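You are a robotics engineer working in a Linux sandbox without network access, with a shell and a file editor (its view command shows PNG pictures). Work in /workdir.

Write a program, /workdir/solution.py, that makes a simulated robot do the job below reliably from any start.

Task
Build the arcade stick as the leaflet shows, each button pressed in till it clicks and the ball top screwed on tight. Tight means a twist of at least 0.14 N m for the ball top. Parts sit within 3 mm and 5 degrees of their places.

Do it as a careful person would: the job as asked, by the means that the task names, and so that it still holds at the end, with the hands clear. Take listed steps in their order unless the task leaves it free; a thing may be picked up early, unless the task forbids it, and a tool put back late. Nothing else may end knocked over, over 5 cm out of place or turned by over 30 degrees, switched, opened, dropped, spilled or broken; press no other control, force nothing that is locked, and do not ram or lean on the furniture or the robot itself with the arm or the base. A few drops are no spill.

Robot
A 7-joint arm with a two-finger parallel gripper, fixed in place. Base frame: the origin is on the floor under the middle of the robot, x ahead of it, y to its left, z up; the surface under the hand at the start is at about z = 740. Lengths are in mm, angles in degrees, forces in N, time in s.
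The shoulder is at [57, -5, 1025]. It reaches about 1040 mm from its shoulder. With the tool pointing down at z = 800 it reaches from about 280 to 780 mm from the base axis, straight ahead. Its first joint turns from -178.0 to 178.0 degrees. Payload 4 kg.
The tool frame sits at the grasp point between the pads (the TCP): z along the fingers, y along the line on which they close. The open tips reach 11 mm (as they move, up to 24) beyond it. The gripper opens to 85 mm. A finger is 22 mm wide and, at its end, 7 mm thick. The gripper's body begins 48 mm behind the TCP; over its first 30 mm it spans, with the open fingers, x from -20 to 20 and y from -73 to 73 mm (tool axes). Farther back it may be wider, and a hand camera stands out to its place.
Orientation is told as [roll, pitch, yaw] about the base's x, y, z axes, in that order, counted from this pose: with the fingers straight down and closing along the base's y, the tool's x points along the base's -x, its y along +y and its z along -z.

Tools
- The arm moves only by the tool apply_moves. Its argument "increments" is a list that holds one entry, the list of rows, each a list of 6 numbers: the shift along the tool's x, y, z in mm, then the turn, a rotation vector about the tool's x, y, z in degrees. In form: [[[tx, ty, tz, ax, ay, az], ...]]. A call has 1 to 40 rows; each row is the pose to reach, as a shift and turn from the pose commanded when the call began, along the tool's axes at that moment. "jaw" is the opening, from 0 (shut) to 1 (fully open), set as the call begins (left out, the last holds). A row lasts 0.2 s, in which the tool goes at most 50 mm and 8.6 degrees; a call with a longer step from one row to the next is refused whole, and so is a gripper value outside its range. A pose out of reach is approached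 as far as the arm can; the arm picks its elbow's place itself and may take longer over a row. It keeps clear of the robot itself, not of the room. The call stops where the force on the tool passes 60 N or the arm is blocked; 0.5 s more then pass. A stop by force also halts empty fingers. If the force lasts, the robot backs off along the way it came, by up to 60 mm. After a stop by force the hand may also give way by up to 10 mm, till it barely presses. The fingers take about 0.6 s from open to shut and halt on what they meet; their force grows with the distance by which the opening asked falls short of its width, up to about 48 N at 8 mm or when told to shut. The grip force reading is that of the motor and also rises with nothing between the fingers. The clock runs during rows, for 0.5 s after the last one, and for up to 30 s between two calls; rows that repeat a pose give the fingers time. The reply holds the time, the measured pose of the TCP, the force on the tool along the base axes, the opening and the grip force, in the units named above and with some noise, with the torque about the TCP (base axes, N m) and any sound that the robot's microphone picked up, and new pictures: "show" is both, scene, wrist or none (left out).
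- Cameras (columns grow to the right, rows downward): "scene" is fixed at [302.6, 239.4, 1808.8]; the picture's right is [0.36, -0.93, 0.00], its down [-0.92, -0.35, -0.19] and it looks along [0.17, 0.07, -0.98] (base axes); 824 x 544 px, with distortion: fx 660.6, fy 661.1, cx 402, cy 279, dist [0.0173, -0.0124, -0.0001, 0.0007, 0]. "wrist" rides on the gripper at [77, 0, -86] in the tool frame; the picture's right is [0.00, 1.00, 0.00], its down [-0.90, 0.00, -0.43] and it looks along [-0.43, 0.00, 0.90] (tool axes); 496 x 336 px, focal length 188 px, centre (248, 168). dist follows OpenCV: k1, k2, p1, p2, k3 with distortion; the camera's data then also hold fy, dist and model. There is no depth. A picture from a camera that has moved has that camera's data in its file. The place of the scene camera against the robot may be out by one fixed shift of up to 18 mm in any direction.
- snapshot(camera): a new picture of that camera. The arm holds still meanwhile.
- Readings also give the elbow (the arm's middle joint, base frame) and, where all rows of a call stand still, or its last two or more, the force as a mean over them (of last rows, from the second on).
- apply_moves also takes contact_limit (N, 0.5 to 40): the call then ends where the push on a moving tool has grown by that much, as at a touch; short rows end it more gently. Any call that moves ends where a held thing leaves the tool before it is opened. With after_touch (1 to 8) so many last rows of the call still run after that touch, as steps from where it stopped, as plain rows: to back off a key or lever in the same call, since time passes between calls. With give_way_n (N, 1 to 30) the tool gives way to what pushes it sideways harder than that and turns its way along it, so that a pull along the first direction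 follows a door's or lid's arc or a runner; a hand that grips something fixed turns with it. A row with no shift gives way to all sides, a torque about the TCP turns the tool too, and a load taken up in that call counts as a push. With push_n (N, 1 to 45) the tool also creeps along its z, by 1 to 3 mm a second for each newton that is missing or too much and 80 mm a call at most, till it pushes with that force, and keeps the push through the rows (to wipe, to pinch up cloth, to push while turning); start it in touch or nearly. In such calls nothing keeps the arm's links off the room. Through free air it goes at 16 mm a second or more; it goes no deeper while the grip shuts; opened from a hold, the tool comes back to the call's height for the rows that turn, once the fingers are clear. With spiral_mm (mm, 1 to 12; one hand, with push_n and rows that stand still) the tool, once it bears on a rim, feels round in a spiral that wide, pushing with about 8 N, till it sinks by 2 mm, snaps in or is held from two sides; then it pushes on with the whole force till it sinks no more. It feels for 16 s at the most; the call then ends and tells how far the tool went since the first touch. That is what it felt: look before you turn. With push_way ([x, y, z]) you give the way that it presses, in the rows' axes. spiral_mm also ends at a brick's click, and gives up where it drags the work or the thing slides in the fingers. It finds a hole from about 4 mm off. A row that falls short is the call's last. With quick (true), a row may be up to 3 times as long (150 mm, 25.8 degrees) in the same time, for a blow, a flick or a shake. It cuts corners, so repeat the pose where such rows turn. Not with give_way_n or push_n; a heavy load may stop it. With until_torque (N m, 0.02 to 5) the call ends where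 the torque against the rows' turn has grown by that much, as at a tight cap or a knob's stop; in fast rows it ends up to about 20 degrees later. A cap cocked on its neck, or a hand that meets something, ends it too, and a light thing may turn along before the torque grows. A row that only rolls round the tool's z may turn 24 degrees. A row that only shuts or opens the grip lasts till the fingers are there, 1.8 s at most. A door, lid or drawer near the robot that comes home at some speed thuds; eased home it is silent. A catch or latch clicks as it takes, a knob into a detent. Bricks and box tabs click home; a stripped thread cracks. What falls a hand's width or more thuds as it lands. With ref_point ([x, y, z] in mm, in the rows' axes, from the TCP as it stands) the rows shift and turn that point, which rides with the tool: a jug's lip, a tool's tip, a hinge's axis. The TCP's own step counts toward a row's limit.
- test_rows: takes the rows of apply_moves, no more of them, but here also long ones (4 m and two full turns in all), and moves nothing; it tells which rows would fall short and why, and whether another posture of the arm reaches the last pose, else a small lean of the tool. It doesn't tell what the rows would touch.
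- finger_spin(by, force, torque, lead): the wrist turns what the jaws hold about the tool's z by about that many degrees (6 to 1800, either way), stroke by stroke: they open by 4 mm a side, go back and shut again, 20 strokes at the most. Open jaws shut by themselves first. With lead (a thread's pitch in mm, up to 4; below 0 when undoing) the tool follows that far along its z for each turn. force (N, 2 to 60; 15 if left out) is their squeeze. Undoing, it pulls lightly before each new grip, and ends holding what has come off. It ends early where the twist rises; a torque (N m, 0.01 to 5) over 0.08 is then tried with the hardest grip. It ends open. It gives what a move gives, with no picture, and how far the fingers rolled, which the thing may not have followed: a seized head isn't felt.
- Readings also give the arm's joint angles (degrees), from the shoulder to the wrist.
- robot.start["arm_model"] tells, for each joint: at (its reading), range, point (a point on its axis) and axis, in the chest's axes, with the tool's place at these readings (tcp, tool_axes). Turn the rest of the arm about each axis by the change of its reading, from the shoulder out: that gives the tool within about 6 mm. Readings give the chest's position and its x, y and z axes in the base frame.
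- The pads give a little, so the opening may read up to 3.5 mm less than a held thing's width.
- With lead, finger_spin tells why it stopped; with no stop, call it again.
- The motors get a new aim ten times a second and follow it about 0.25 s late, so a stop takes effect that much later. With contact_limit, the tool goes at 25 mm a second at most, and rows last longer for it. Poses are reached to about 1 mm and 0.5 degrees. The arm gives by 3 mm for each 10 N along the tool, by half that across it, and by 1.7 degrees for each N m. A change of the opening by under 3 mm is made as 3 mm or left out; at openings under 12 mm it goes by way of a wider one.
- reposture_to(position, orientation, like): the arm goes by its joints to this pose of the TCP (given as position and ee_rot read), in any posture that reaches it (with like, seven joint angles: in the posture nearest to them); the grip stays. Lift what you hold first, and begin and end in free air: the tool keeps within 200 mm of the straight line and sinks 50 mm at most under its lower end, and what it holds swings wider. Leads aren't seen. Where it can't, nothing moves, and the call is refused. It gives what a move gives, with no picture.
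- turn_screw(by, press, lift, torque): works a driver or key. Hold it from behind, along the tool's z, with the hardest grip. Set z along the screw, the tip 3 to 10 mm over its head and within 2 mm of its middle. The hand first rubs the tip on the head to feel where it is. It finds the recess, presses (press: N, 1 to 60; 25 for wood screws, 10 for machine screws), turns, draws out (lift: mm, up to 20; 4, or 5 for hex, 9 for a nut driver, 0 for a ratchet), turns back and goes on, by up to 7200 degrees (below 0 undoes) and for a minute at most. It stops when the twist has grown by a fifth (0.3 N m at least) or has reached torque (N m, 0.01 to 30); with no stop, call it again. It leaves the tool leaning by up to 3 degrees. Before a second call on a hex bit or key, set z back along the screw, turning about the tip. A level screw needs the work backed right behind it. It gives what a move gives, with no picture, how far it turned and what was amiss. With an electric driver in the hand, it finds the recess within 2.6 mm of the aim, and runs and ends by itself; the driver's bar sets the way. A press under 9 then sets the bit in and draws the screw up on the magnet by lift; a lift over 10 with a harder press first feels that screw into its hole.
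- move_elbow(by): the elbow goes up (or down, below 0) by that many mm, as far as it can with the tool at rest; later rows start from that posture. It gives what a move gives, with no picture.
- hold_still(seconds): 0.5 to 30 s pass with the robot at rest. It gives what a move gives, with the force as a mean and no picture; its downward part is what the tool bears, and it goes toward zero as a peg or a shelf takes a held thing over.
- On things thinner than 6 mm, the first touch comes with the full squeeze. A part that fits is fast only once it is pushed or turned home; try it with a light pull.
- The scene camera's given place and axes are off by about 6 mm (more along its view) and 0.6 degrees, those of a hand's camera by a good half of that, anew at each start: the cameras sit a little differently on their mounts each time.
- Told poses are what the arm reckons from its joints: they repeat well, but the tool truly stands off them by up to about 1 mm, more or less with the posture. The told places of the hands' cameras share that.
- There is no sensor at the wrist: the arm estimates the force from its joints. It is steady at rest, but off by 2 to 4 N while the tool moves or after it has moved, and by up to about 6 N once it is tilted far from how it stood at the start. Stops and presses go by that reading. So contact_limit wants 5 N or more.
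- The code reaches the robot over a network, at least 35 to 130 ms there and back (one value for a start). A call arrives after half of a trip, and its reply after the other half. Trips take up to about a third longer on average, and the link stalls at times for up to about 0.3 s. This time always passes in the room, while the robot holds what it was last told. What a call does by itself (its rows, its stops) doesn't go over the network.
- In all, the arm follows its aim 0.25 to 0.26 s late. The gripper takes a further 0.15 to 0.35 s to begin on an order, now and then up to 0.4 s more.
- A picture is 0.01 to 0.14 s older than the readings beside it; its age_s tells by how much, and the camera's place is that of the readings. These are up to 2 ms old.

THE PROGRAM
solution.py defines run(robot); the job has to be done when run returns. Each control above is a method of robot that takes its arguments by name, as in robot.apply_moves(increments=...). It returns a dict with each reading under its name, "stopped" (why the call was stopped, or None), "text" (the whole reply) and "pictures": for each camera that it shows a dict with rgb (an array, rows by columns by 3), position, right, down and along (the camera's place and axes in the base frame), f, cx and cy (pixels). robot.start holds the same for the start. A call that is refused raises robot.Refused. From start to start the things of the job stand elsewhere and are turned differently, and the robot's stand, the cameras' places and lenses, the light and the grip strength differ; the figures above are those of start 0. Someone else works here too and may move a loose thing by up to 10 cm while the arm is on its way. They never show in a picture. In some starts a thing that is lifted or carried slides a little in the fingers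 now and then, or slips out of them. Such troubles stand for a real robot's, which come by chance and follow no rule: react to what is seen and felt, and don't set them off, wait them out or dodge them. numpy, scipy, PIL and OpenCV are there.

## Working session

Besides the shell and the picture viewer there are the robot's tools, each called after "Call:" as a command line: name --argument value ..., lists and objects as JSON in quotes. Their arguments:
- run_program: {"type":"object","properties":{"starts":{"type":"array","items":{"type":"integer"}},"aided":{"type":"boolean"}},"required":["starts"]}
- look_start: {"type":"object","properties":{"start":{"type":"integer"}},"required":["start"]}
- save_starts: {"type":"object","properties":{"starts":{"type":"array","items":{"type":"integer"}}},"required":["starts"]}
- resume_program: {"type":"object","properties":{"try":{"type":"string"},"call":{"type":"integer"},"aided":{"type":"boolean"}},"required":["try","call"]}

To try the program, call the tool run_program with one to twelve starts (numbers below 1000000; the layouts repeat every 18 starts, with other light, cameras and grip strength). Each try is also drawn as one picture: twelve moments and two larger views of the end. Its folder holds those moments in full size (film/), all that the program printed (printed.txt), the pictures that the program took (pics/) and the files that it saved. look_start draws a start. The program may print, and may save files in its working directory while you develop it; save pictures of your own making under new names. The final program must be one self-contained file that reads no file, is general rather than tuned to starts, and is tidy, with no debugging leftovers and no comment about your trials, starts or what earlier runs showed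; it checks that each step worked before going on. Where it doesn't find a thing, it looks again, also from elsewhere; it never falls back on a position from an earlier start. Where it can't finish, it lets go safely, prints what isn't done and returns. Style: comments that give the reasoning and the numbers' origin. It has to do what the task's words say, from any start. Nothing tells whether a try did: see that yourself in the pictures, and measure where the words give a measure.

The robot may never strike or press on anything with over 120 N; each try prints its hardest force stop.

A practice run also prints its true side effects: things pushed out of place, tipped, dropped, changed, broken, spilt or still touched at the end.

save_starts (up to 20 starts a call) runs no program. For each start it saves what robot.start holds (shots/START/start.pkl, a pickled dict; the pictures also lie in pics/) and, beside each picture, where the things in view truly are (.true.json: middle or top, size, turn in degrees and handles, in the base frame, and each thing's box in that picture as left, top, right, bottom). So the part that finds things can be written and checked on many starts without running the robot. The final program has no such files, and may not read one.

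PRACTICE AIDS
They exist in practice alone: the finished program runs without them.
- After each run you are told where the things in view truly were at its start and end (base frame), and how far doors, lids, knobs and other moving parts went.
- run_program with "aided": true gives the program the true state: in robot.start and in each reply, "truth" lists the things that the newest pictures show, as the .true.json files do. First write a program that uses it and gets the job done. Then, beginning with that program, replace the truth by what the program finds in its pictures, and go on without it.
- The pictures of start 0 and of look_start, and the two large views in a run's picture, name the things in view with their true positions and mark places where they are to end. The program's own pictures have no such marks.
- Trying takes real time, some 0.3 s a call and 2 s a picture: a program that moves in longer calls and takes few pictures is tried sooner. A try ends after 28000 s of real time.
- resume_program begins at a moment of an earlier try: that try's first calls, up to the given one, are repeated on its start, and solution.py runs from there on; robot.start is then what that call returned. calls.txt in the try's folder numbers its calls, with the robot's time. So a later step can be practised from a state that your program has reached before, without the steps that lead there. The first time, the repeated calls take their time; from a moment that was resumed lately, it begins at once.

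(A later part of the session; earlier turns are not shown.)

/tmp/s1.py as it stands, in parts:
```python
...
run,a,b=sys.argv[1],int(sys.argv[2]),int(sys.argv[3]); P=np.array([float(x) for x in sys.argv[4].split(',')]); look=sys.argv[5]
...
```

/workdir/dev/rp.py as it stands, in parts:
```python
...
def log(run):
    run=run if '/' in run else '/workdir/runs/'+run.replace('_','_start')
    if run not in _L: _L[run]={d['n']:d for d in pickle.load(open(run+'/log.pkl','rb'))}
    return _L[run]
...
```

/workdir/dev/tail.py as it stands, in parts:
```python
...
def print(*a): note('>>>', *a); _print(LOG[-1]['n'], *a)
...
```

```bash
cd /workdir && for s in 254 255 256 257; do echo == $s; grep "^FLAT " runs/052_start$s/log.txt | cut -c1-170; done; grep -n -B6 -A3 "passe\|60 N\|force on" runs/052_start254/log.txt runs/052_start255/log.txt | cut -c24-230 | head -70
```

```text
== 254
FLAT 4 (0, 0, 8, 14, 0) ok 0 sign 1 twist -94 w 0.0 dz 5.1 err [ 0.  0. -0.] off [ 0.3 -0.4  3.2] [ 0.1 -0.7 -0.4] 0
FLAT 3 (20, 9, 8, 6, 0) ok 2 sign 1 twist 56 w 35.9 dz 1.3 err [-0.1 -0.3 -0.1] off [-0.8  0.3  1.1] [ 0.6 -0.2 -0.2] 0
FLAT 7 (8, 7, 20, 14, 0) ok 0 sign -1 twist -30 w 0.0 dz 4.2 err [-0.2  0.2  0.1] off [ 0.5 -0.2  2.6] [-0.3 -0.2 -0.4] 0
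FLAT 1 (20, 11, 8, 14, 0) ok 2 sign 1 twist 42 w 35.9 dz 2.2 err [-0.   0.1  0.1] off [-0.8  0.2  2.9] [ 0.6 -0.2 -0.2] 0
FLAT 8 (20, 9, 8, 14, 1) ok 2 sign 1 twist 59 w 35.9 dz 2.3 err [-0.1 -0.2  0.3] off [-1.5  0.7  2.1] [ 0.7  0.1 -0.2] 0
FLAT 2 (20, 9, 20, 14, 0) ok 2 sign -1 twist -61 w 35.9 dz 2.2 err [-0.1  0.2 -0. ] off [ 1.  -0.7  2.1] [-0.1 -0.2 -0.4] 0
FLAT 0 (20, 9, 8, 14, 0) ok 2 sign 1 twist 62 w 35.9 dz 2.2 err [ 0.   0.1 -0. ] off [-0.6 -0.4  2.2] [ 0.4  0.7 -0.3] 0
FLAT 6 (8, 7, 8, 14, 0) ok 0 sign 1 twist 52 w 0.0 dz 4.8 err [ 0.1 -0.2  0.2] off [-0.4 -0.2  2.6] [ 0.9  0.1 -0.3] 0
FLAT 9 (20, 9, 3, 14, 0) ok 2 sign -1 twist -68 w 35.9 dz 1.9 err [ 0.1  0.1 -0. ] off [1.3 0.2 1.9] [ 0.6 -0.5 -0.6] 0
FLAT 5 (0, 0, 20, 14, 0) ok 0 sign 1 twist -38 w 0.0 dz 5.2 err [-0.2 -0.   0.2] off [-0.1 -1.   3.4] [ 0.5 -0.2 -0.4] 0
FLAT 10 (32, 10, 8, 14, 0) ok 2 sign 1 twist 71 w 35.9 dz 2.1 err [ 0.1  0.5 -0.1] off [-1.2  0.3  2. ] [ 0.7  0.4 -0. ] 0
FLAT 0 (20, 9, 8, 14, 0) ok 2 sign -1 twist 52 w 35.9 dz 3.4 err [-0.1 -0.3 -0.1] off [ 0.5 -0.1  2.3] [ 0.1  0.1 -0.5] 0
FLAT 7 (8, 7, 20, 14, 0) ok 0 sign -1 twist -10 w 0.0 dz 4.5 err [-0.   0.1 -0.2] off [ 0.3 -0.9  2.4] [ 0.4 -0.7 -0.5] 0
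FLAT 10 (32, 10, 8, 14, 0) ok 2 sign 1 twist -77 w 36.3 dz 2.0 err [-0.1 -0.1  0.1] off [-0.9 -0.2  1.9] [ 0.1 -0.3 -0.4] 0
FLAT 8 (20, 9, 8, 14, 1) ok 0 sign -1 twist -92 w 0.0 dz 4.9 err [-0.   0.3 -0. ] off [0.6 0.4 2.5] [ 0.1 -1.6 -0.5] 0
== 255
FLAT 4 (0, 0, 8, 14, 0) ok 0 sign 1 twist 97 w 0.0 dz 4.9 err [0.  0.  0.1] off [0.4 0.  3. ] [-0.6  0.3 -0.4] 0
FLAT 3 (20, 9, 8, 6, 0) ok 2 sign 1 twist 62 w 36.0 dz 1.2 err [-0.1  0.1  0.3] off [0.1 0.7 1.2] [ 0.3 -0.3 -0.4] 0
FLAT 5 (0, 0, 20, 14, 0) ok 0 sign 1 twist 67 w 0.0 dz 4.9 err [0.  0.  0.1] off [0.2 1.4 2.8] [-0.1  0.2 -0.4] 0
FLAT 7 (8, 7, 20, 14, 0) ok 2 sign 1 twist -2 w 36.0 dz 2.9 err [ 0.   0.2 -0. ] off [ 0.3 -0.8  3. ] [-0.1 -0.1 -0.4] 1
FLAT 0 (20, 9, 8, 14, 0) ok 0 sign 1 twist -78 w 0.0 dz 5.1 err [0.3 0.2 0. ] off [-0.4 -0.9  2.2] [ 0.1  0.4 -0.4] 0
FLAT 10 (32, 10, 8, 14, 0) ok 0 sign -1 twist 99 w 0.0 dz 4.4 err [-0.1 -0.  -0.1] off [1.5 0.4 1.7] [-0.7 -0.3 -0.1] 0
FLAT 2 (20, 9, 20, 14, 0) ok 2 sign 1 twist -32 w 36.0 dz 1.6 err [ 0.   0.3 -0.1] off [-0.4 -1.   1.7] [-0.2  0.  -0.5] 0
FLAT 8 (20, 9, 8, 14, 1) ok 2 sign 1 twist -31 w 36.4 dz 2.2 err [-0.1  0.  -0.1] off [-0.3 -0.2  2.3] [ 0.5  0.2 -0.3] 0
FLAT 9 (20, 9, 3, 14, 0) ok 2 sign -1 twist 96 w 36.4 dz 2.0 err [ 0.  -0.2  0. ] off [0.4 0.  1.9] [-0.4  0.3 -0.3] 0
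FLAT 6 (8, 7, 8, 14, 0) ok 0 sign -1 twist 25 w 0.0 dz 3.1 err [0.1 0.1 0.2] off [0.5 0.1 2.3] [-0.3 -0.4 -0.4] 0
FLAT 3 (20, 9, 8, 6, 0) ok 0 sign -1 twist -7 w 0.0 dz 3.7 err [ 0.  -0.1  0.1] off [-0.2 -0.2  1. ] [-0.5 -0.5 -0.3] 0
FLAT 10 (32, 10, 8, 14, 0) ok 2 sign -1 twist 78 w 36.0 dz 2.3 err [ 0.  -0.1 -0.1] off [1.6 0.8 1.9] [-1.3  0.2  0.3] 1
FLAT 9 (20, 9, 3, 14, 0) ok 2 sign -1 twist 97 w 36.0 dz 2.0 err [-0.2  0.1 -0.3] off [0.9 0.1 1.7] [-0.5  0.  -0.3] 0
FLAT 0 (20, 9, 8, 14, 0) ok 2 sign 1 twist 43 w 36.0 dz 2.1 err [ 0.1  0.2 -0.2] off [-1.3  0.1  1.9] [ 0.   0.2 -0.4] 0
FLAT 4 (0, 0, 8, 14, 0) ok 0 sign 1 twist 70 w 0.0 dz 5.0 err [ 0.   0.  -0.1] off [0.1 0.5 3.1] [-0.7 -0.2 -0.4] 0
FLAT 5 (0, 0, 20, 14, 0) ok 0 sign 1 twist -16 w 2.7 dz 4.7 err [-0.   0.1  0.2] off [ 0.7 -0.1  2.6] [-0.8 -0.1 -0.4] 0
FLAT 6 (8, 7, 8, 14, 0) ok 0 sign 1 twist -80 w 0.0 dz 4.5 err [0.1 0.2 0. ] off [-0.  -0.4  2.4] [ 0.1  0.4 -0.4] 0
FLAT 8 (20, 9, 8, 14, 1) ok 0 sign 1 twist 55 w 0.0 dz 5.0 err [ 0.   0.1 -0.1] off [-0.9  0.5  2.1] [-0.1  0.3 -0.5] 0
FLAT 2 (20, 9, 20, 14, 0) ok 0 sign -1 twist 24 w 0.0 dz 4.8 err [-0.1  0.2 -0.3] off [1.1 0.3 2.1] [ 0.   1.  -0.5] 0
FLAT 8 (20, 9, 8, 14, 1) ok 0 sign 1 twist -76 w 0.0 dz 4.5 err [ 0.2  0.3 -0.3] off [-0.5  0.2  2. ] [ 0.7 -0.3 -0.2] 0
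FLAT 3 (20, 9, 8, 6, 0) ok 2 sign 1 twist -86 w 36.4 dz 1.0 err [-0.2  0.2  0.2] off [ 0.  -0.8  1. ] [ 0.6 -0.2 -0.2] 0
FLAT 1 (20, 11, 8, 14, 0) ok 2 sign -1 twist 62 w 36.0 dz 2.1 err [-0.  -0.   0.2] off [0.8 0.7 2.6] [-0.6  0.5 -0.2] 0
FLAT 5 (0, 0, 20, 14, 0) ok 0 sign 1 twist -48 w 0.0 dz 4.6 err [-0.2  0.1 -0.1] off [-0.1 -2.1  2.7] [ 0.1  0.7 -0.4] 0
FLAT 9 (20, 9, 3, 14, 0) ok 0 sign 1 twist -59 w 0.0 dz 4.5 err [ 0.  -0.3 -0.1] off [-0.5  0.   2. ] [ 0.1  0.2 -0.4] 0
FLAT 4 (0, 0, 8, 14, 0) ok 0 sign 1 twist -75 w 0.0 dz 5.2 err [-0.  -0.1 -0.1] off [ 0.1 -0.3  3. ] [-0.1  0.4 -0.4] 0
FLAT 10 (32, 10, 8, 14, 0) ok 2 sign 1 twist 95 w 36.4 dz 2.0 err [ 0.2  0.1 -0.3] off [-1.3  0.5  1.6] [ 0.5  0.3 -0.2] 0
FLAT 2 (20, 9, 20, 14, 0) ok 0 sign 1 twist -59 w 0.0 dz 4.5 err [0.1 0.1 0.1] off [-0.3 -0.6  1.7] [-0.1 -0.3 -0.5] 180
FLAT 0 (20, 9, 8, 14, 0) ok 2 sign -1 twist -67 w 36.0 dz 2.2 err [0.1 0.3 0.1] off [ 1.1 -0.5  1.8] [ 2.3  7.9 -1.3] 180
FLAT 6 (8, 7, 8, 14, 0) ok 2 sign -1 twist 4 w 36.0 dz 2.3 err [-0.1  0.2 -0.1] off [-0.2  0.2  2.6] [-0.3  0.  -0.4] 179
FLAT 7 (8, 7, 20, 14, 0) ok 2 sign 1 twist -71 w 36.0 dz 2.1 err [ 0.  -0.3 -0.2] off [ 0.2 -1.   2.4] [ 0.2  0.1 -0.4] 180
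FLAT 7 (8, 7, 20, 14, 0) ok 0 sign 1 twist 62 w 0.0 dz 5.1 err [-0.1 -0.2 -0.1] off [-0.3  1.   2.6] [-0.3 -0.  -0.5] 180
FLAT 5 (0, 0, 20, 14, 0) ok 0 sign -1 twist 51 w 0.0 dz 3.6 err [-0.1  0.2  0. ] off [0.9 1.  1.5] [-0.2  0.4 -0.4] 180
FLAT 3 (20, 9, 8, 6, 0) ok 2 sign -1 twist 30 w 36.4 dz 0.8 err [-0.1  0.1  0. ] off [0.8 0.3 0.6] [-0.2  1.1 -0.4] 180
FLAT 4 (0, 0, 8, 14, 0) ok 0 sign 1 twist -92 w 0.0 dz 5.2 err [ 0.   0.  -0.2] off [-0.  -0.4  3.2] [ 0.   0.3 -0.4] 180
FLAT 0 (20, 9, 8, 14, 0) ok 0 sign 1 twist 66 w 0.0 dz 4.5 err [ 0.   0.2 -0.3] off [-0.6  0.7  2.1] [-0.2  0.1 -0.5] 180
FLAT 2 (20, 9, 20, 14, 0) ok 0 sign -1 twist -85 w 0.0 dz 3.7 err [ 0.1 -0.4 -0. ] off [ 0.4 -1.7  1.6] [ 0.5 -0.5 -0.6] 180
FLAT 1 (20, 11, 8, 14, 0) ok 0 sign -1 twist -90 w 0.0 dz 4.9 err [-0.1  0.2 -0.1] off [ 1.  -0.8  2.8] [ 0.1 -0.3 -0.5] 180
FLAT 9 (20, 9, 3, 14, 0) ok 0 sign 1 twist 87 w 0.0 dz 4.8 err [ 0.  -0.3 -0.1] off [-0.5  0.2  2. ] [ 0.3  1.1 -0.3] 180
FLAT 10 (32, 10, 8, 14, 0) ok 0 sign 1 twist 71 w 0.0 dz 4.3 err [-0.   0.2  0. ] off [-1.2  0.6  1.6] [ 0.3 -0.5 -0.3] 180
FLAT 6 (8, 7, 8, 14, 0) ok 0 sign -1 twist 80 w 0.0 dz 4.4 err [-0.3  0.3 -0.4] off [0.2 0.9 2.3] [-0.8  0.2 -0.3] 180
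FLAT 8 (20, 9, 8, 14, 1) ok 0 sign 1 twist 8 w 0.0 dz 4.7 err [-0.   0.2  0.1] off [-0.2  0.3  2.3] [-0.9 -0.  -0.8] 180
== 256
FLAT 7 (8, 7, 20, 14, 0) ok 0 sign 1 twist -56 w 0.0 dz 4.6 err [-0.  -0.6  0. ] off [ 0.2 -1.4  1.7] [-1.3  0.9 -0.5] 0
FLAT 10 (32, 10, 8, 14, 0) ok 0 sign -1 twist -12 w 0.0 dz 2.8 err [-0.1 -0.3  0. ] off [1.2 0.2 1.4] [-1.  -0.9  0.2] 0
== 257
FLAT 3 (20, 9, 8, 6, 0) ok 0 sign 1 twist -24 w 0.0 dz 3.3 err [-0.1  0.1  0.3] off [-0.1 -0.2  1.3] [ 1.1  0.3 -0.2] 0
FLAT 1 (20, 11, 8, 14, 0) ok 2 sign 1 twist 99 w 36.1 dz 2.1 err [-0.1  0.  -0. ] off [-0.5 -0.2  2.7] [ 0.9 -0.  -0.2] 0
FLAT 6 (8, 7, 8, 14, 0) ok 2 sign -1 twist -43 w 36.1 dz 2.3 err [-0.1 -0.2 -0.4] off [0.3 0.2 2.8] [ 0.4  0.  -0.6] 0
FLAT 4 (0, 0, 8, 14, 0) ok 0 sign -1 twist 7 w 0.0 dz 5.1 err [ 0.  0. -0.] off [-0.  -0.3  3.5] [ 0.7 -0.  -0.5] 0
FLAT 7 (8, 7, 20, 14, 0) ok 2 sign -1 twist 79 w 36.5 dz 2.5 err [0.  0.5 0.1] off [0.2 0.9 2.9] [-0.1  0.5 -0.5] 0
FLAT 10 (32, 10, 8, 14, 0) ok 0 sign 1 twist 48 w 0.0 dz 2.8 err [-0.   0.1  0.1] off [-0.6 -0.3  2. ] [-0.1  0.5 -0.7] 0
xt-21-  13 38.9 fetch/grip/close_on/go [223.9, 655.3, 816.7] F [-0.9, 0.3, 1.3] w 50.0 q [-11, 43, 10, 74, -4]  
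xt-22-  14 41.9 grip/close_on/feel/go [224.1, 655.3, 781.8] F [0.2, 0.4, 1.0] w 50.4 q [-11, 46, 11, 69, -4]  
xt-23-  15 44.2 fetch/grip/close_on/stay [224.1, 655.3, 782.0] F [-0.7, 1.0, 1.0] w 37.6 q [-11, 46, 10, 69, -5]  
xt-24-  16 45.1 fetch/grip/rise/go [224.1, 655.8, 801.6] F [0.4, 0.4, 0.6] w 37.6 q [-11, 45, 10, 71, -5]  
xt-25-GRIP washer r 676 [-0.  0.  0.]
xt-26-  17 47.5 put_down/travel [159.6, 539.2, 788.6] F [1.6, 1.1, 0.8] w 37.6 q [-12, 83, 13, 49, -7]  
xt:27:  18 50.4 put_down/feel/go [159.8, 539.1, 763.1] F [0.1, 0.1, -0.1] w 37.6 q [-12, 84, 13, 46, -8] stopped in row 11: the force on the tool changed by as much as was ask 
xt:28:  19 51.5 put_down/feel/go [159.7, 539.4, 763.0] F [0.9, 0.8, 0.1] w 37.6 q [-12, 84, 13, 46, -7] stopped in row 3: the force on the tool changed by as much as was aske 
xt-29-  20 53.2 put_down/let_go/open/stay [159.7, 539.3, 763.0] F [1.7, -0.2, 0.2] w 48.1 q [-12, 84, 13, 45, -8]  
xt-30-  21 54.2 put_down/let_go/rise/go [159.7, 538.9, 793.0] F [1.2, 0.5, 1.1] w 48.3 q [-13, 84, 12, 49, -7]  
xt-31-  22 55.4 locate/examine/look_at/travel [160.0, 539.8, 812.2] F [0.4, 1.5, 1.7] w 85.3 q [-12, 82, 12, 52, -8]  
xt-32-FIT_PART washer [160.4 539.3 740.6] [0. 0. 1.] views 1 misfit 0.25 lead inf TRUE dust washer d=[-0.4  0.7  0.4] tilt 0 yaw -52.0
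xt-33-  23 59.7 travel [161.1, 539.7, 809.0] F [0.4, 1.8, 0.5] w 70.3 q [12, 83, -11, 52, -86]  
xt-34-LOOK_AGAIN washer [159.7 539.3 740.6] TRUE dust washer d=[0.3 0.7 0.4] tilt 0 yaw -52.0
xt-35-  24 61.6 go [159.8, 539.3, 775.8] F [1.5, 0.3, 0.9] w 50.4 q [11, 84, -12, 48, -85]  
xt-36-  25 63.4 feel/go [160.0, 539.5, 760.8] F [-0.1, 0.8, 3.3] w 50.4 q [11, 84, -12, 46, -85]  
xt-37-  26 64.7 push/stay [160.1, 539.6, 760.7] F [-0.4, -0.5, 8.2] w 50.4 q [11, 84, -12, 46, -85]  
xt:38:  27 66.0 push/stay [160.7, 541.4, 765.8] F [-0.5, -0.3, 0.5] w 0.0 q [11, 84, -12, 46, -85] stopped in row 1: the force on the tool passed its limit at 60 N (the  
xt-39-  28 67.2 stay [160.7, 541.4, 765.8] F [-0.6, -0.2, 0.3] w 0.0 q [11, 84, -12, 46, -85]  
xt-40-FLAT 4 (0, 0, 8, 14, 0) ok 0 sign 1 twist -94 w 0.0 dz 5.1 err [ 0.  0. -0.] off [ 0.3 -0.4  3.2] [ 0.1 -0.7 -0.4] 0
xt-41-  29 69.1 open/stay [160.5, 541.3, 766.7] F [-0.1, -0.4, 0.1] w 50.4 q [11, 84, -12, 46, -85]  

xt-52-  38 85.7 rise/go [163.1, 556.7, 802.3] F [1.7, -0.1, 0.5] w 35.9 q [-39, 90, 21, 37, 48]  
xt-53-  39 86.7 go [222.5, 556.7, 801.7] F [0.1, 0.6, -1.1] w 35.9 q [-41, 85, 21, 42, 54]  
xt-54-  40 87.6 stay [223.0, 557.0, 802.3] F [1.0, 0.0, 0.8] w 35.9 q [-41, 85, 21, 42, 54]  
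xt-55-FLAT 3 (20, 9, 8, 6, 0) ok 2 sign 1 twist 56 w 35.9 dz 1.3 err [-0.1 -0.3 -0.1] off [-0.8  0.3  1.1] [ 0.6 -0.2 -0.2] 0
xt-56-  41 89.9 put_down/travel [223.1, 556.9, 802.2] F [0.2, -0.1, 1.1] w 35.9 q [-15, 86, -11, 41, 79]  {'out of reach, approached as far as the arm can': 'row 1'}
xt-57-  42 91.3 put_down/travel [160.0, 541.0, 791.2] F [0.8, -0.4, 0.8] w 35.9 q [-11, 100, -16, 25, 63]  
xt:58:  43 94.0 put_down/feel/go [159.7, 540.3, 765.6] F [2.2, -0.3, 2.3] w 35.9 q [-12, 100, -16, 22, 64] stopped in row 11: the force on the tool changed by as much as was ask 
xt:59:  44 95.1 put_down/feel/go [159.9, 540.4, 765.8] F [2.6, -0.7, 1.8] w 35.9 q [-12, 100, -16, 22, 64] stopped in row 3: the force on the tool changed by as much as was aske 
xt-60-  45 96.9 put_down/let_go/open/stay [159.8, 540.4, 765.8] F [2.7, -0.5, 0.9] w 46.0 q [-12, 100, -16, 22, 64]  
xt-61-  46 97.9 put_down/let_go/rise/go [160.4, 540.5, 795.3] F [1.7, 0.7, 0.3] w 46.0 q [-12, 100, -16, 26, 62]  
xt-62-  47 101.0 locate/examine/look_at/travel [159.9, 540.1, 810.4] F [-0.7, 0.3, 0.0] w 85.3 q [16, 83, -14, 52, 11]  

xt-82-  62 127.4 stay [140.5, 558.1, 765.4] F [2.0, -1.2, 8.8] w 35.9 q [-13, 97, -15, 23, 64]  
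xt-83-  63 128.3 rise/go [139.9, 557.4, 802.2] F [0.2, 0.6, 0.2] w 35.9 q [-12, 97, -15, 28, 62]  
xt-84-  64 129.3 go [199.4, 558.5, 801.7] F [0.6, 0.3, -0.3] w 35.9 q [-14, 92, -13, 32, 67]  
xt-85-  65 130.2 stay [200.0, 558.4, 801.6] F [0.7, -0.8, -0.5] w 35.9 q [-14, 92, -13, 32, 67]  
xt-86-FLAT 1 (20, 11, 8, 14, 0) ok 2 sign 1 twist 42 w 35.9 dz 2.2 err [-0.   0.1  0.1] off [-0.8  0.2  2.9] [ 0.6 -0.2 -0.2] 0
xt-87-  66 134.7 put_down/travel [162.6, 541.2, 790.7] F [-2.1, 0.2, -0.6] w 35.9 q [35, 98, -17, 29, -44]  
xt:88:  67 137.5 put_down/feel/go [162.1, 541.5, 765.6] F [0.0, 1.5, 1.0] w 35.9 q [33, 99, -18, 26, -44] stopped in row 11: the force on the tool changed by as much as was ask 
xt:89:  68 138.7 put_down/feel/go [162.1, 541.7, 765.6] F [0.0, 1.8, 2.0] w 35.9 q [33, 99, -18, 26, -44] stopped in row 3: the force on the tool changed by as much as was aske 
xt-90-  69 140.6 put_down/let_go/open/stay [162.2, 540.7, 765.5] F [0.1, 1.5, 1.7] w 46.4 q [33, 99, -18, 26, -44]  
xt-91-  70 141.6 put_down/let_go/rise/go [162.3, 540.9, 795.5] F [0.0, 1.5, 0.1] w 46.4 q [35, 98, -16, 30, -44]  
xt-92-  71 143.3 locate/examine/look_at/travel [162.7, 541.3, 795.5] F [-1.1, 0.7, 1.3] w 46.4 q [20, 98, 6, 29, -63]  {'out of reach, approached as far as the arm can': 'row 1'}

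xt-104-  81 161.9 rise/go [160.1, 539.0, 801.8] F [0.7, -0.2, -0.3] w 35.9 q [-38, 93, 18, 36, 53]  
xt-105-  82 163.0 go [220.4, 539.8, 800.8] F [0.5, 0.5, 1.1] w 35.9 q [-40, 87, 19, 41, 60]  
xt-106-  83 163.9 stay [220.4, 539.7, 801.2] F [0.6, 0.2, 1.3] w 35.9 q [-40, 88, 19, 41, 60]  
xt-107-FLAT 8 (20, 9, 8, 14, 1) ok 2 sign 1 twist 59 w 35.9 dz 2.3 err [-0.1 -0.2  0.3] off [-1.5  0.7  2.1] [ 0.7  0.1 -0.2] 0
xt-108-  84 166.1 put_down/travel [220.1, 539.8, 801.3] F [1.9, -0.3, 0.6] w 35.9 q [-12, 88, -16, 41, 87]  {'out of reach, approached as far as the arm can': 'row 1'}
xt-109-  85 168.0 put_down/travel [160.1, 540.4, 791.2] F [0.9, 1.0, 1.9] w 35.9 q [-8, 100, -23, 25, 70]  
xt:110:  86 171.0 put_down/feel/go [159.9, 541.0, 765.3] F [1.5, 0.6, 0.6] w 35.9 q [-8, 100, -24, 22, 72] stopped in row 12: the force on the tool changed by as much as was ask 
xt:111:  87 172.1 put_down/feel/go [159.9, 541.3, 765.3] F [0.5, 0.2, 0.7] w 35.9 q [-8, 100, -24, 22, 72] stopped in row 3: the force on the tool changed by as much as was aske 
xt-112-  88 173.8 put_down/let_go/open/stay [159.9, 541.3, 765.3] F [0.4, 0.4, 0.2] w 46.4 q [-8, 100, -24, 22, 72]  
xt-113-  89 174.8 put_down/let_go/rise/go [159.8, 541.1, 795.7] F [1.1, 0.6, 0.8] w 46.4 q [-7, 100, -23, 26, 69]  
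xt-114-  90 176.9 locate/examine/look_at/travel [160.1, 540.6, 810.8] F [-0.7, 0.3, 1.6] w 85.3 q [23, 83, -21, 53, 16]  

xt-123-  97 189.2 rise/go [159.6, 540.7, 794.5] F [1.9, -0.6, 2.9] w 35.9 q [27, 70, -38, 76, -31]  
xt-124-  98 190.1 go [219.6, 540.2, 794.0] F [1.7, 0.3, 0.8] w 35.9 q [26, 63, -37, 80, -28]  
xt-125-  99 191.1 stay [219.6, 540.2, 794.2] F [1.5, 0.1, 0.5] w 35.9 q [26, 63, -37, 80, -28]  
xt-126-FLAT 2 (20, 9, 20, 14, 0) ok 2 sign -1 twist -61 w 35.9 dz 2.2 err [-0.1  0.2 -0. ] off [ 1.  -0.7  2.1] [-0.1 -0.2 -0.4] 0
xt-127-  100 192.2 put_down/travel [219.5, 540.2, 794.2] F [0.9, 0.6, 1.6] w 35.9 q [21, 63, -32, 78, -31]  {'out of reach, approached as far as the arm can': 'row 1'}
xt-128-  101 195.0 put_down/travel [160.8, 542.0, 789.8] F [0.4, 1.2, 1.0] w 35.9 q [14, 54, -12, 85, 4]  
xt:129:  102 197.6 put_down/feel/go [160.5, 542.1, 765.6] F [0.5, -0.4, 2.5] w 35.9 q [13, 54, -12, 82, 4] stopped in row 10: the force on the tool changed by as much as was ask 
xt:130:  103 198.7 put_down/feel/go [160.7, 542.2, 765.6] F [0.6, -0.4, 2.1] w 35.9 q [13, 54, -12, 82, 4] stopped in row 3: the force on the tool changed by as much as was aske 
xt-131-  104 200.5 put_down/let_go/open/stay [160.7, 542.2, 765.6] F [0.1, -0.2, 2.0] w 46.0 q [13, 54, -12, 82, 4]  
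xt-132-  105 201.4 put_down/let_go/rise/go [160.7, 541.1, 795.6] F [-1.2, 1.1, 0.5] w 46.0 q [13, 54, -12, 85, 4]  
xt-133-  106 203.0 locate/examine/look_at/travel [160.0, 540.1, 810.5] F [0.1, 0.1, 0.1] w 85.3 q [12, 83, -11, 52, 9]  
```

```bash
cd /workdir && for s in 254 255; do grep -A2 "passed its limit" runs/052_start$s/log.txt | grep -v "^--" | cut -c1-130; done; echo; grep -n -m3 -B22 "FLATX" runs/052_start256/log.txt | cut -c1-150 | head -5; for s in 256 257; do echo == $s; awk '/^FLAT /{n=NR} {L[NR]=$0} END{for(i=n;i<n+32;i++) print substr(L[i],1,125)}' runs/052_start$s/log.txt; done
```

```text
  27 66.0 push/stay [160.7, 541.4, 765.8] F [-0.5, -0.3, 0.5] w 0.0 q [11, 84, -12, 46, -85] stopped in row 1: the force on the to
  28 67.2 stay [160.7, 541.4, 765.8] F [-0.6, -0.2, 0.3] w 0.0 q [11, 84, -12, 46, -85]  
FLAT 4 (0, 0, 8, 14, 0) ok 0 sign 1 twist -94 w 0.0 dz 5.1 err [ 0.  0. -0.] off [ 0.3 -0.4  3.2] [ 0.1 -0.7 -0.4] 0
  177 330.5 push/stay [161.4, 540.6, 766.2] F [-1.8, 1.1, 1.5] w 35.9 q [-26, 65, 37, 76, 24] stopped in row 3: the force on the t
  178 331.7 stay [161.2, 540.9, 766.6] F [-1.9, 1.0, 1.5] w 35.9 q [-26, 65, 37, 76, 24]  
  179 332.6 rise/go [161.2, 540.9, 806.4] F [-2.4, 1.2, -1.6] w 35.9 q [-26, 64, 36, 80, 25]  
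  232 432.9 push/stay [165.2, 560.7, 766.0] F [0.1, 0.2, 0.9] w 20.8 q [0, 79, 0, 49, 38] stopped in row 1: the force on the tool 
  233 433.4 stay [165.1, 560.9, 765.8] F [0.2, -0.1, 0.1] w 0.0 q [0, 79, 0, 48, 38] stopped in row 1: the held thing left the too
FLATX 4 the arm was stopped: stopped in row 1: the held thing left the tool; the commanded pose is now the measured one
  367 719.1 push/stay [126.2, 563.3, 767.9] F [-2.3, -1.7, 4.1] w 25.5 q [28, 92, -6, 33, -65] stopped in row 3: the force on the 
  368 720.3 stay [126.1, 564.4, 768.3] F [-1.1, -0.4, 3.8] w 0.0 q [28, 92, -6, 32, -65]  
FLAT 2 (20, 9, 20, 14, 0) ok 0 sign 1 twist -59 w 0.0 dz 4.5 err [0.1 0.1 0.1] off [-0.3 -0.6  1.7] [-0.1 -0.3 -0.5] 180

53-  38 90.2 open/stay [225.2, 473.1, 766.9] F [0.0, -1.2, 0.1] w 49.6 q [-8, 52, 2, 91, -12]  
54-  39 91.2 rise/go [225.2, 473.1, 796.3] F [-0.8, -1.6, -0.9] w 49.6 q [-8, 52, 2, 94, -12]  
55-  40 94.2 locate/examine/look_at/travel [222.8, 467.4, 810.5] F [-1.5, -0.1, -0.4] w 85.2 q [-10, 94, 9, 45, -7]  
56-  41 96.9 locate/examine/look_at/travel [212.1, 489.4, 806.5] F [0.3, -0.5, 0.9] w 85.2 q [-15, 72, 24, 74, 23]  
57-CALIBRATE [0.0, -0.18, -0.67, 0.09, 0.01, -0.0] [508.5 398.4 791.2 -45.2] 0.08 1
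== 256
FLAT 10 (32, 10, 8, 14, 0) ok 0 sign -1 twist -12 w 0.0 dz 2.8 err [-0.1 -0.3  0. ] off [1.2 0.2 1.4] [-1.  -0.9  0.2] 0
  38 90.2 open/stay [225.2, 473.1, 766.9] F [0.0, -1.2, 0.1] w 49.6 q [-8, 52, 2, 91, -12]  
  39 91.2 rise/go [225.2, 473.1, 796.3] F [-0.8, -1.6, -0.9] w 49.6 q [-8, 52, 2, 94, -12]  
  40 94.2 locate/examine/look_at/travel [222.8, 467.4, 810.5] F [-1.5, -0.1, -0.4] w 85.2 q [-10, 94, 9, 45, -7]  
  41 96.9 locate/examine/look_at/travel [212.1, 489.4, 806.5] F [0.3, -0.5, 0.9] w 85.2 q [-15, 72, 24, 74, 23]  
CALIBRATE [0.0, -0.18, -0.67, 0.09, 0.01, -0.0] [508.5 398.4 791.2 -45.2] 0.08 1
  43 99.8 locate/search/look_at/travel [187.1, 566.1, 909.2] F [-0.3, 0.4, 0.2] w 85.2 q [-12, 68, 10, 69, -6]  
CALIBRATE [-0.0, -0.17, -0.62, 0.15, -0.0, 0.0] [509.6 398.5 791.2 -45.2] 0.09 1
  45 102.9 locate/search/look_at/travel [221.7, 718.1, 907.6] F [-1.0, -0.9, 1.0] w 85.2 q [-11, 24, 10, 83, -2]  
  46 105.8 locate/search/look_at/travel [435.7, 632.4, 907.3] F [-1.0, 0.7, 0.2] w 85.2 q [-8, 25, 8, 83, -2]  
  47 108.4 locate/search/look_at/travel [355.6, 498.1, 909.0] F [-1.2, 0.9, 2.2] w 85.2 q [-10, 68, 8, 69, -5]  
  48 111.1 locate/search/look_at/travel [264.8, 343.1, 909.8] F [-0.4, 1.4, -0.5] w 85.2 q [-12, 107, 6, 51, -5]  
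  49 113.0 locate/search/look_at/travel [361.2, 263.3, 909.8] F [-2.0, 0.4, 0.6] w 85.2 q [-6, 107, 3, 51, -3]  
  50 115.0 locate/search/look_at/travel [427.8, 157.4, 910.4] F [-0.7, 0.4, 0.5] w 85.2 q [0, 107, 0, 51, 1]  
  51 117.3 locate/search/look_at/travel [593.3, 228.6, 910.6] F [-0.9, -0.9, -1.0] w 85.2 q [1, 68, 0, 69, 0]  
  52 119.5 locate/search/look_at/travel [736.4, 290.3, 908.2] F [-1.5, 0.1, -0.8] w 85.2 q [2, 24, -1, 83, 0]  
  53 122.0 locate/search/look_at/travel [794.1, 67.5, 908.2] F [-1.6, 0.2, 0.1] w 85.2 q [3, 24, -3, 84, 1]  
  54 124.2 locate/search/look_at/travel [637.7, 52.6, 909.6] F [0.8, 0.3, -0.1] w 85.2 q [4, 68, -3, 69, 2]  
  55 127.1 locate/search/look_at/travel [735.5, -152.5, 980.2] F [-0.1, 0.9, 0.8] w 85.2 q [8, 54, -7, 66, 4]  
CALIBRATE [0.0, -0.12, -0.43, 0.14, 0.03, -0.01] [509.2 398.  791.3 -45.2] 0.09 1
  57 132.2 locate/search/look_at/travel [497.7, 383.9, 910.6] F [-1.8, -0.9, 0.3] w 85.2 q [-6, 68, 5, 69, -3]  
  58 134.4 locate/search/look_at/travel [613.4, 485.9, 908.2] F [-1.6, 0.1, -0.1] w 85.2 q [-5, 24, 5, 84, -1]  
  59 139.1 locate/search/look_at/travel [6.3, 576.8, 910.6] F [-0.1, -0.1, 0.9] w 85.2 q [-19, 68, 14, 70, -9]  
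FLATX 8 no washer part is to be seen
  60 140.2 recover/rise/go [6.0, 576.6, 950.7] F [-0.3, 0.5, 0.8] w 85.2 q [-19, 64, 13, 75, -8]  
CALIBRATE [-0.0, -0.15, -0.54, 0.09, 0.02, -0.01] [508.2 398.3 791.3 -45.2] 0.09 1
  62 142.2 locate/search/look_at/travel [7.2, 577.1, 910.3] F [-1.2, 1.4, 0.8] w 85.2 q [-19, 68, 14, 70, -9]  
CALIBRATE [0.0, -0.17, -0.63, 0.1, 0.05, -0.01] [508.4 397.8 791.2 -45.2] 0.08 1
  64 145.2 locate/search/look_at/travel [187.5, 565.8, 910.8] F [-1.2, -2.4, -0.2] w 85.2 q [-15, 68, 11, 70, -7]  
  65 147.3 locate/search/look_at/travel [221.8, 717.9, 908.9] F [-0.2, -0.9, 0.1] w 85.2 q [-13, 23, 12, 85, -3]  
  66 149.8 locate/search/look_at/travel [435.6, 633.4, 907.6] F [-2.2, 0.6, -1.2] w 85.2 q [-10, 25, 10, 83, -2]  
  67 152.4 locate/search/look_at/travel [356.8, 499.3, 910.2] F [-0.2, 0.6, 0.3] w 85.2 q [-12, 68, 9, 70, -6]  
== 257
FLAT 10 (32, 10, 8, 14, 0) ok 0 sign 1 twist 48 w 0.0 dz 2.8 err [-0.   0.1  0.1] off [-0.6 -0.3  2. ] [-0.1  0.5 -0.7] 0
  92 185.8 open/stay [52.2, 639.1, 766.2] F [0.9, 1.5, -0.6] w 50.5 q [-37, 85, 7, 25, 60]  
  93 186.8 rise/go [52.5, 637.9, 790.9] F [0.8, 1.7, -2.9] w 50.5 q [-38, 85, 6, 27, 59]  
  94 189.4 locate/examine/look_at/travel [52.1, 638.0, 790.3] F [1.9, 1.9, -0.9] w 50.5 q [-10, 85, -40, 33, 94]  {'out of re
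  95 191.9 locate/examine/look_at/travel [48.5, 641.3, 810.3] F [0.1, 0.7, 0.5] w 85.1 q [29, 57, -27, 69, 15]  
  96 193.2 locate/examine/look_at/travel [48.8, 641.6, 810.7] F [-0.2, 0.6, -0.1] w 85.1 q [25, 57, -23, 68, 13]  {'out of re
  97 196.6 locate/examine/look_at/travel [72.6, 647.6, 806.1] F [0.9, 2.3, -0.9] w 85.1 q [27, 41, -42, 87, -52]  
CALIBRATE [0.0, -0.25, -5.24, 0.1, -0.01, 0.0] [402.1 380.6 789.5 138.7] 0.07 1
  99 198.6 locate/search/look_at/travel [72.4, 647.8, 806.2] F [0.8, 1.2, -0.3] w 85.1 q [22, 41, -38, 86, -53]  {'out of rea
  100 201.8 locate/search/look_at/travel [134.2, 575.5, 909.0] F [-1.8, 1.7, 0.3] w 85.1 q [17, 69, -12, 70, 8]  
CALIBRATE [0.0, -0.24, -5.16, 0.1, -0.02, 0.0] [402.  380.6 789.5 138.7] 0.07 1
  102 205.1 locate/search/look_at/travel [154.6, 730.7, 907.5] F [-0.3, -0.3, 1.2] w 85.1 q [15, 25, -14, 84, 4]  
  103 208.0 locate/search/look_at/travel [375.4, 665.5, 908.3] F [-1.5, 0.3, 0.3] w 85.1 q [18, 25, -17, 84, 4]  
  104 210.2 locate/search/look_at/travel [307.7, 524.3, 910.2] F [-0.5, -0.1, 0.9] w 85.1 q [18, 69, -13, 70, 9]  
  105 212.6 locate/search/look_at/travel [230.4, 361.6, 909.7] F [0.6, 1.7, 0.2] w 85.1 q [20, 108, -9, 52, 10]  
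  106 214.6 locate/search/look_at/travel [334.1, 291.0, 908.9] F [-1.4, 0.8, 1.1] w 85.1 q [27, 108, -13, 52, 13]  
  107 215.7 locate/search/look_at/travel [334.0, 291.0, 909.1] F [-1.4, 0.8, 1.1] w 85.1 q [27, 108, -13, 52, 13]  {'out of r
  108 217.9 locate/search/look_at/travel [410.4, 191.2, 909.6] F [-0.5, 1.7, 0.1] w 85.1 q [32, 108, -15, 53, 16]  
CALIBRATE [0.0, -0.25, -5.39, 0.09, -0.01, 0.0] [402.  380.4 789.5 138.7] 0.08 1
  110 220.1 locate/search/look_at/travel [410.4, 191.5, 909.8] F [0.2, 0.9, 0.1] w 85.1 q [16, 107, -8, 52, 8]  {'out of reac
  111 222.3 locate/search/look_at/travel [568.3, 278.2, 909.3] F [-0.2, 0.4, 0.5] w 85.1 q [14, 69, -10, 69, 7]  
  112 225.0 locate/search/look_at/travel [705.8, 353.4, 908.4] F [0.0, -1.3, 0.4] w 85.1 q [13, 25, -13, 83, 3]  
  113 227.6 locate/search/look_at/travel [564.1, 535.6, 907.5] F [-1.3, -0.2, 2.3] w 85.1 q [10, 25, -10, 83, 3]  
  114 230.2 locate/search/look_at/travel [457.1, 422.2, 909.5] F [-0.2, 1.0, 0.0] w 85.1 q [12, 69, -9, 69, 6]  
  115 233.6 locate/search/look_at/travel [628.6, 107.0, 908.4] F [0.0, 0.7, 1.1] w 85.1 q [20, 69, -15, 70, 10]  
  116 236.2 locate/search/look_at/travel [782.7, 136.1, 906.8] F [-1.4, -0.1, 0.7] w 85.1 q [19, 26, -17, 83, 4]  
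  117 241.1 locate/search/look_at/travel [253.3, 470.3, 951.8] F [0.2, 0.4, 1.6] w 85.1 q [6, 97, -3, 47, 3]  
  118 244.3 locate/search/look_at/travel [-68.1, 679.1, 982.0] F [-0.7, -0.9, 0.8] w 85.1 q [-3, 54, 2, 66, -1]  
FLATX 2 no washer part is to be seen
  119 245.4 recover/rise/go [-68.1, 678.6, 1022.2] F [-0.3, -0.1, -1.0] w 85.1 q [-3, 48, 2, 72, -1]  
CALIBRATE [-0.0, -0.24, -5.22, 0.11, -0.02, 0.0] [402.  380.7 789.5 138.7] 0.08 1
  121 247.5 locate/search/look_at/travel [-67.2, 678.6, 980.1] F [-0.4, 0.5, 1.2] w 85.1 q [-4, 55, 3, 65, -1]  
```

```bash
cd /workdir && cat dev/rp.py; cat /tmp/s1.py; cat py
```

```text
import sys,pickle,copy; sys.path.insert(0,'/workdir/dev')
from sol import *
np.set_printoptions(precision=1,suppress=True,linewidth=200)
_L={}
def log(run):
    run=run if '/' in run else '/workdir/runs/'+run.replace('_','_start')
    if run not in _L: _L[run]={d['n']:d for d in pickle.load(open(run+'/log.pkl','rb'))}
    return _L[run]
def pic(d,cam='wrist'):
    p=dict(d['pictures'][cam]); p['rgb']=cv2.imdecode(p['rgb'],1); return p
def view(d,cam='wrist'):
    s=d['state']; return View({cam:pic(d,cam)},cam,s['mount'] if cam=='wrist' else np.zeros(6)).balance(s['tints'][cam])
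N={'ball top':'ball','shaft sleeve':'sleeve','dust washer':'washer'}
def job(d,parts=True):
    class R: start=d; Refused=KeyError
    j=Job(R); s=d['state']; j.mount,j.tints=s['mount'],s['tints']; j.world=w=World(s['case'].copy()); w.leaflet=s['leaflet']; w.filled=dict(s['filled'])
    if s['held']: j.held=Held(*s['held'])
    for t in (d.get('truth') or []) if parts else []:
        k=N.get(t['name'],t['name'].split()[0])
        if k in SHAPES and t['centre'][2]<770: w.parts.append(Part(LOOKS[k],np.r_[t['centre'][:2],w.table+(22 if k=='washer' else SHAPES[k].rest(UP))],w.table+21*(k=='washer'),[],k))
    return j
def axes_of(d): return Rotation.from_euler('xyz',d['ee_rot'],degrees=True).as_matrix()@POINTING_DOWN
# crops round a true position in all later pictures
from rp import *
run,a,b=sys.argv[1],int(sys.argv[2]),int(sys.argv[3]); P=np.array([float(x) for x in sys.argv[4].split(',')]); look=sys.argv[5]
L=log(run); tiles=[]
for n,d in L.items():
    if a<=n<=b and 'state' in d:
        for cam in d['pictures']:
            v=view(d,cam); px=v.pixel(P)
            if not v.shows(px): continue
            s=d['state']; w=World(s['case']); w.leaflet=s['leaflet']; w.filled=s['filled']; w.block=s['block']; w.dropped=s['dropped']; w.wanted={look}
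            found=[p for p in w.sightings(v,None if cam=='scene' else 85) if apart(p.at,P)<40]
            r=int(max(25,60*v.focal[0]/norm(P-v.origin)))
            im=cv2.copyMakeBorder(v.rgb.astype(np.uint8),r,r,r,r,0); m=cv2.copyMakeBorder((w.loose(v,look)>0).astype(np.uint8),r,r,r,r,0)
            x,y=px.astype(int); t=cv2.resize(im[y:y+2*r,x:x+2*r],(200,200),interpolation=cv2.INTER_CUBIC); m=cv2.resize(m[y:y+2*r,x:x+2*r],(200,200),interpolation=cv2.INTER_NEAREST)
            t=np.ascontiguousarray(t); cv2.drawContours(t,cv2.findContours(m,cv2.RETR_LIST,cv2.CHAIN_APPROX_NONE)[0],-1,(255,0,255),1)
            cv2.putText(t,f'{n}{cam[0]} {len(found)}',(3,14),0,0.5,(0,0,0),2); tiles.append(t)
tiles=tiles[:int(sys.argv[6]) if len(sys.argv)>6 else 12]
while len(tiles)%6: tiles.append(np.zeros((200,200,3),np.uint8))
cv2.imwrite(sys.argv[7] if len(sys.argv)>7 else '/tmp/m.png',np.vstack([np.hstack(tiles[i:i+6]) for i in range(0,len(tiles),6)])[...,::-1])
#!/bin/sh
PYTHONPATH=/workdir/dev:$PYTHONPATH exec python "$@"
```

```bash
cd /workdir && ./py /tmp/s1.py 052_256 40 66 183,415,741 washer 12 /tmp/a.png && ./py /tmp/s1.py 052_257 94 125 -52,729,741 washer 12 /tmp/b.png && python -c "
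import cv2,numpy as np
cv2.imwrite('/tmp/m.png',np.vstack([cv2.imread('/tmp/a.png'),cv2.imread('/tmp/b.png')]))"
cat > /tmp/q.py <<'E'
from rp import *
for run,P,ns in (('052_256',(183,415),(41,48,59,66)),('052_257',(-52,729),(97,102,118,121))):
    for n in ns:
        s=log(run)[n]['state']; print(run,n,cv2.pointPolygonTest(s['top'],P,True),[(p[0],p[1],p[2].round()) for p in s['parts'] if p[0]=='washer'])
E
./py /tmp/q.py
```

```text
052_256 41 13.665459951364383 []
052_256 48 13.204656421499099 [('washer', None, array([183., 415., 741.]))]
052_256 59 5.656854249492381 [('washer', None, array([183., 415., 741.]))]
052_256 66 5.656854249492381 []
052_257 97 14.068965517241379 []
052_257 102 13.435028842544403 []
052_257 118 13.435028842544403 []
052_257 121 13.435028842544403 []
```

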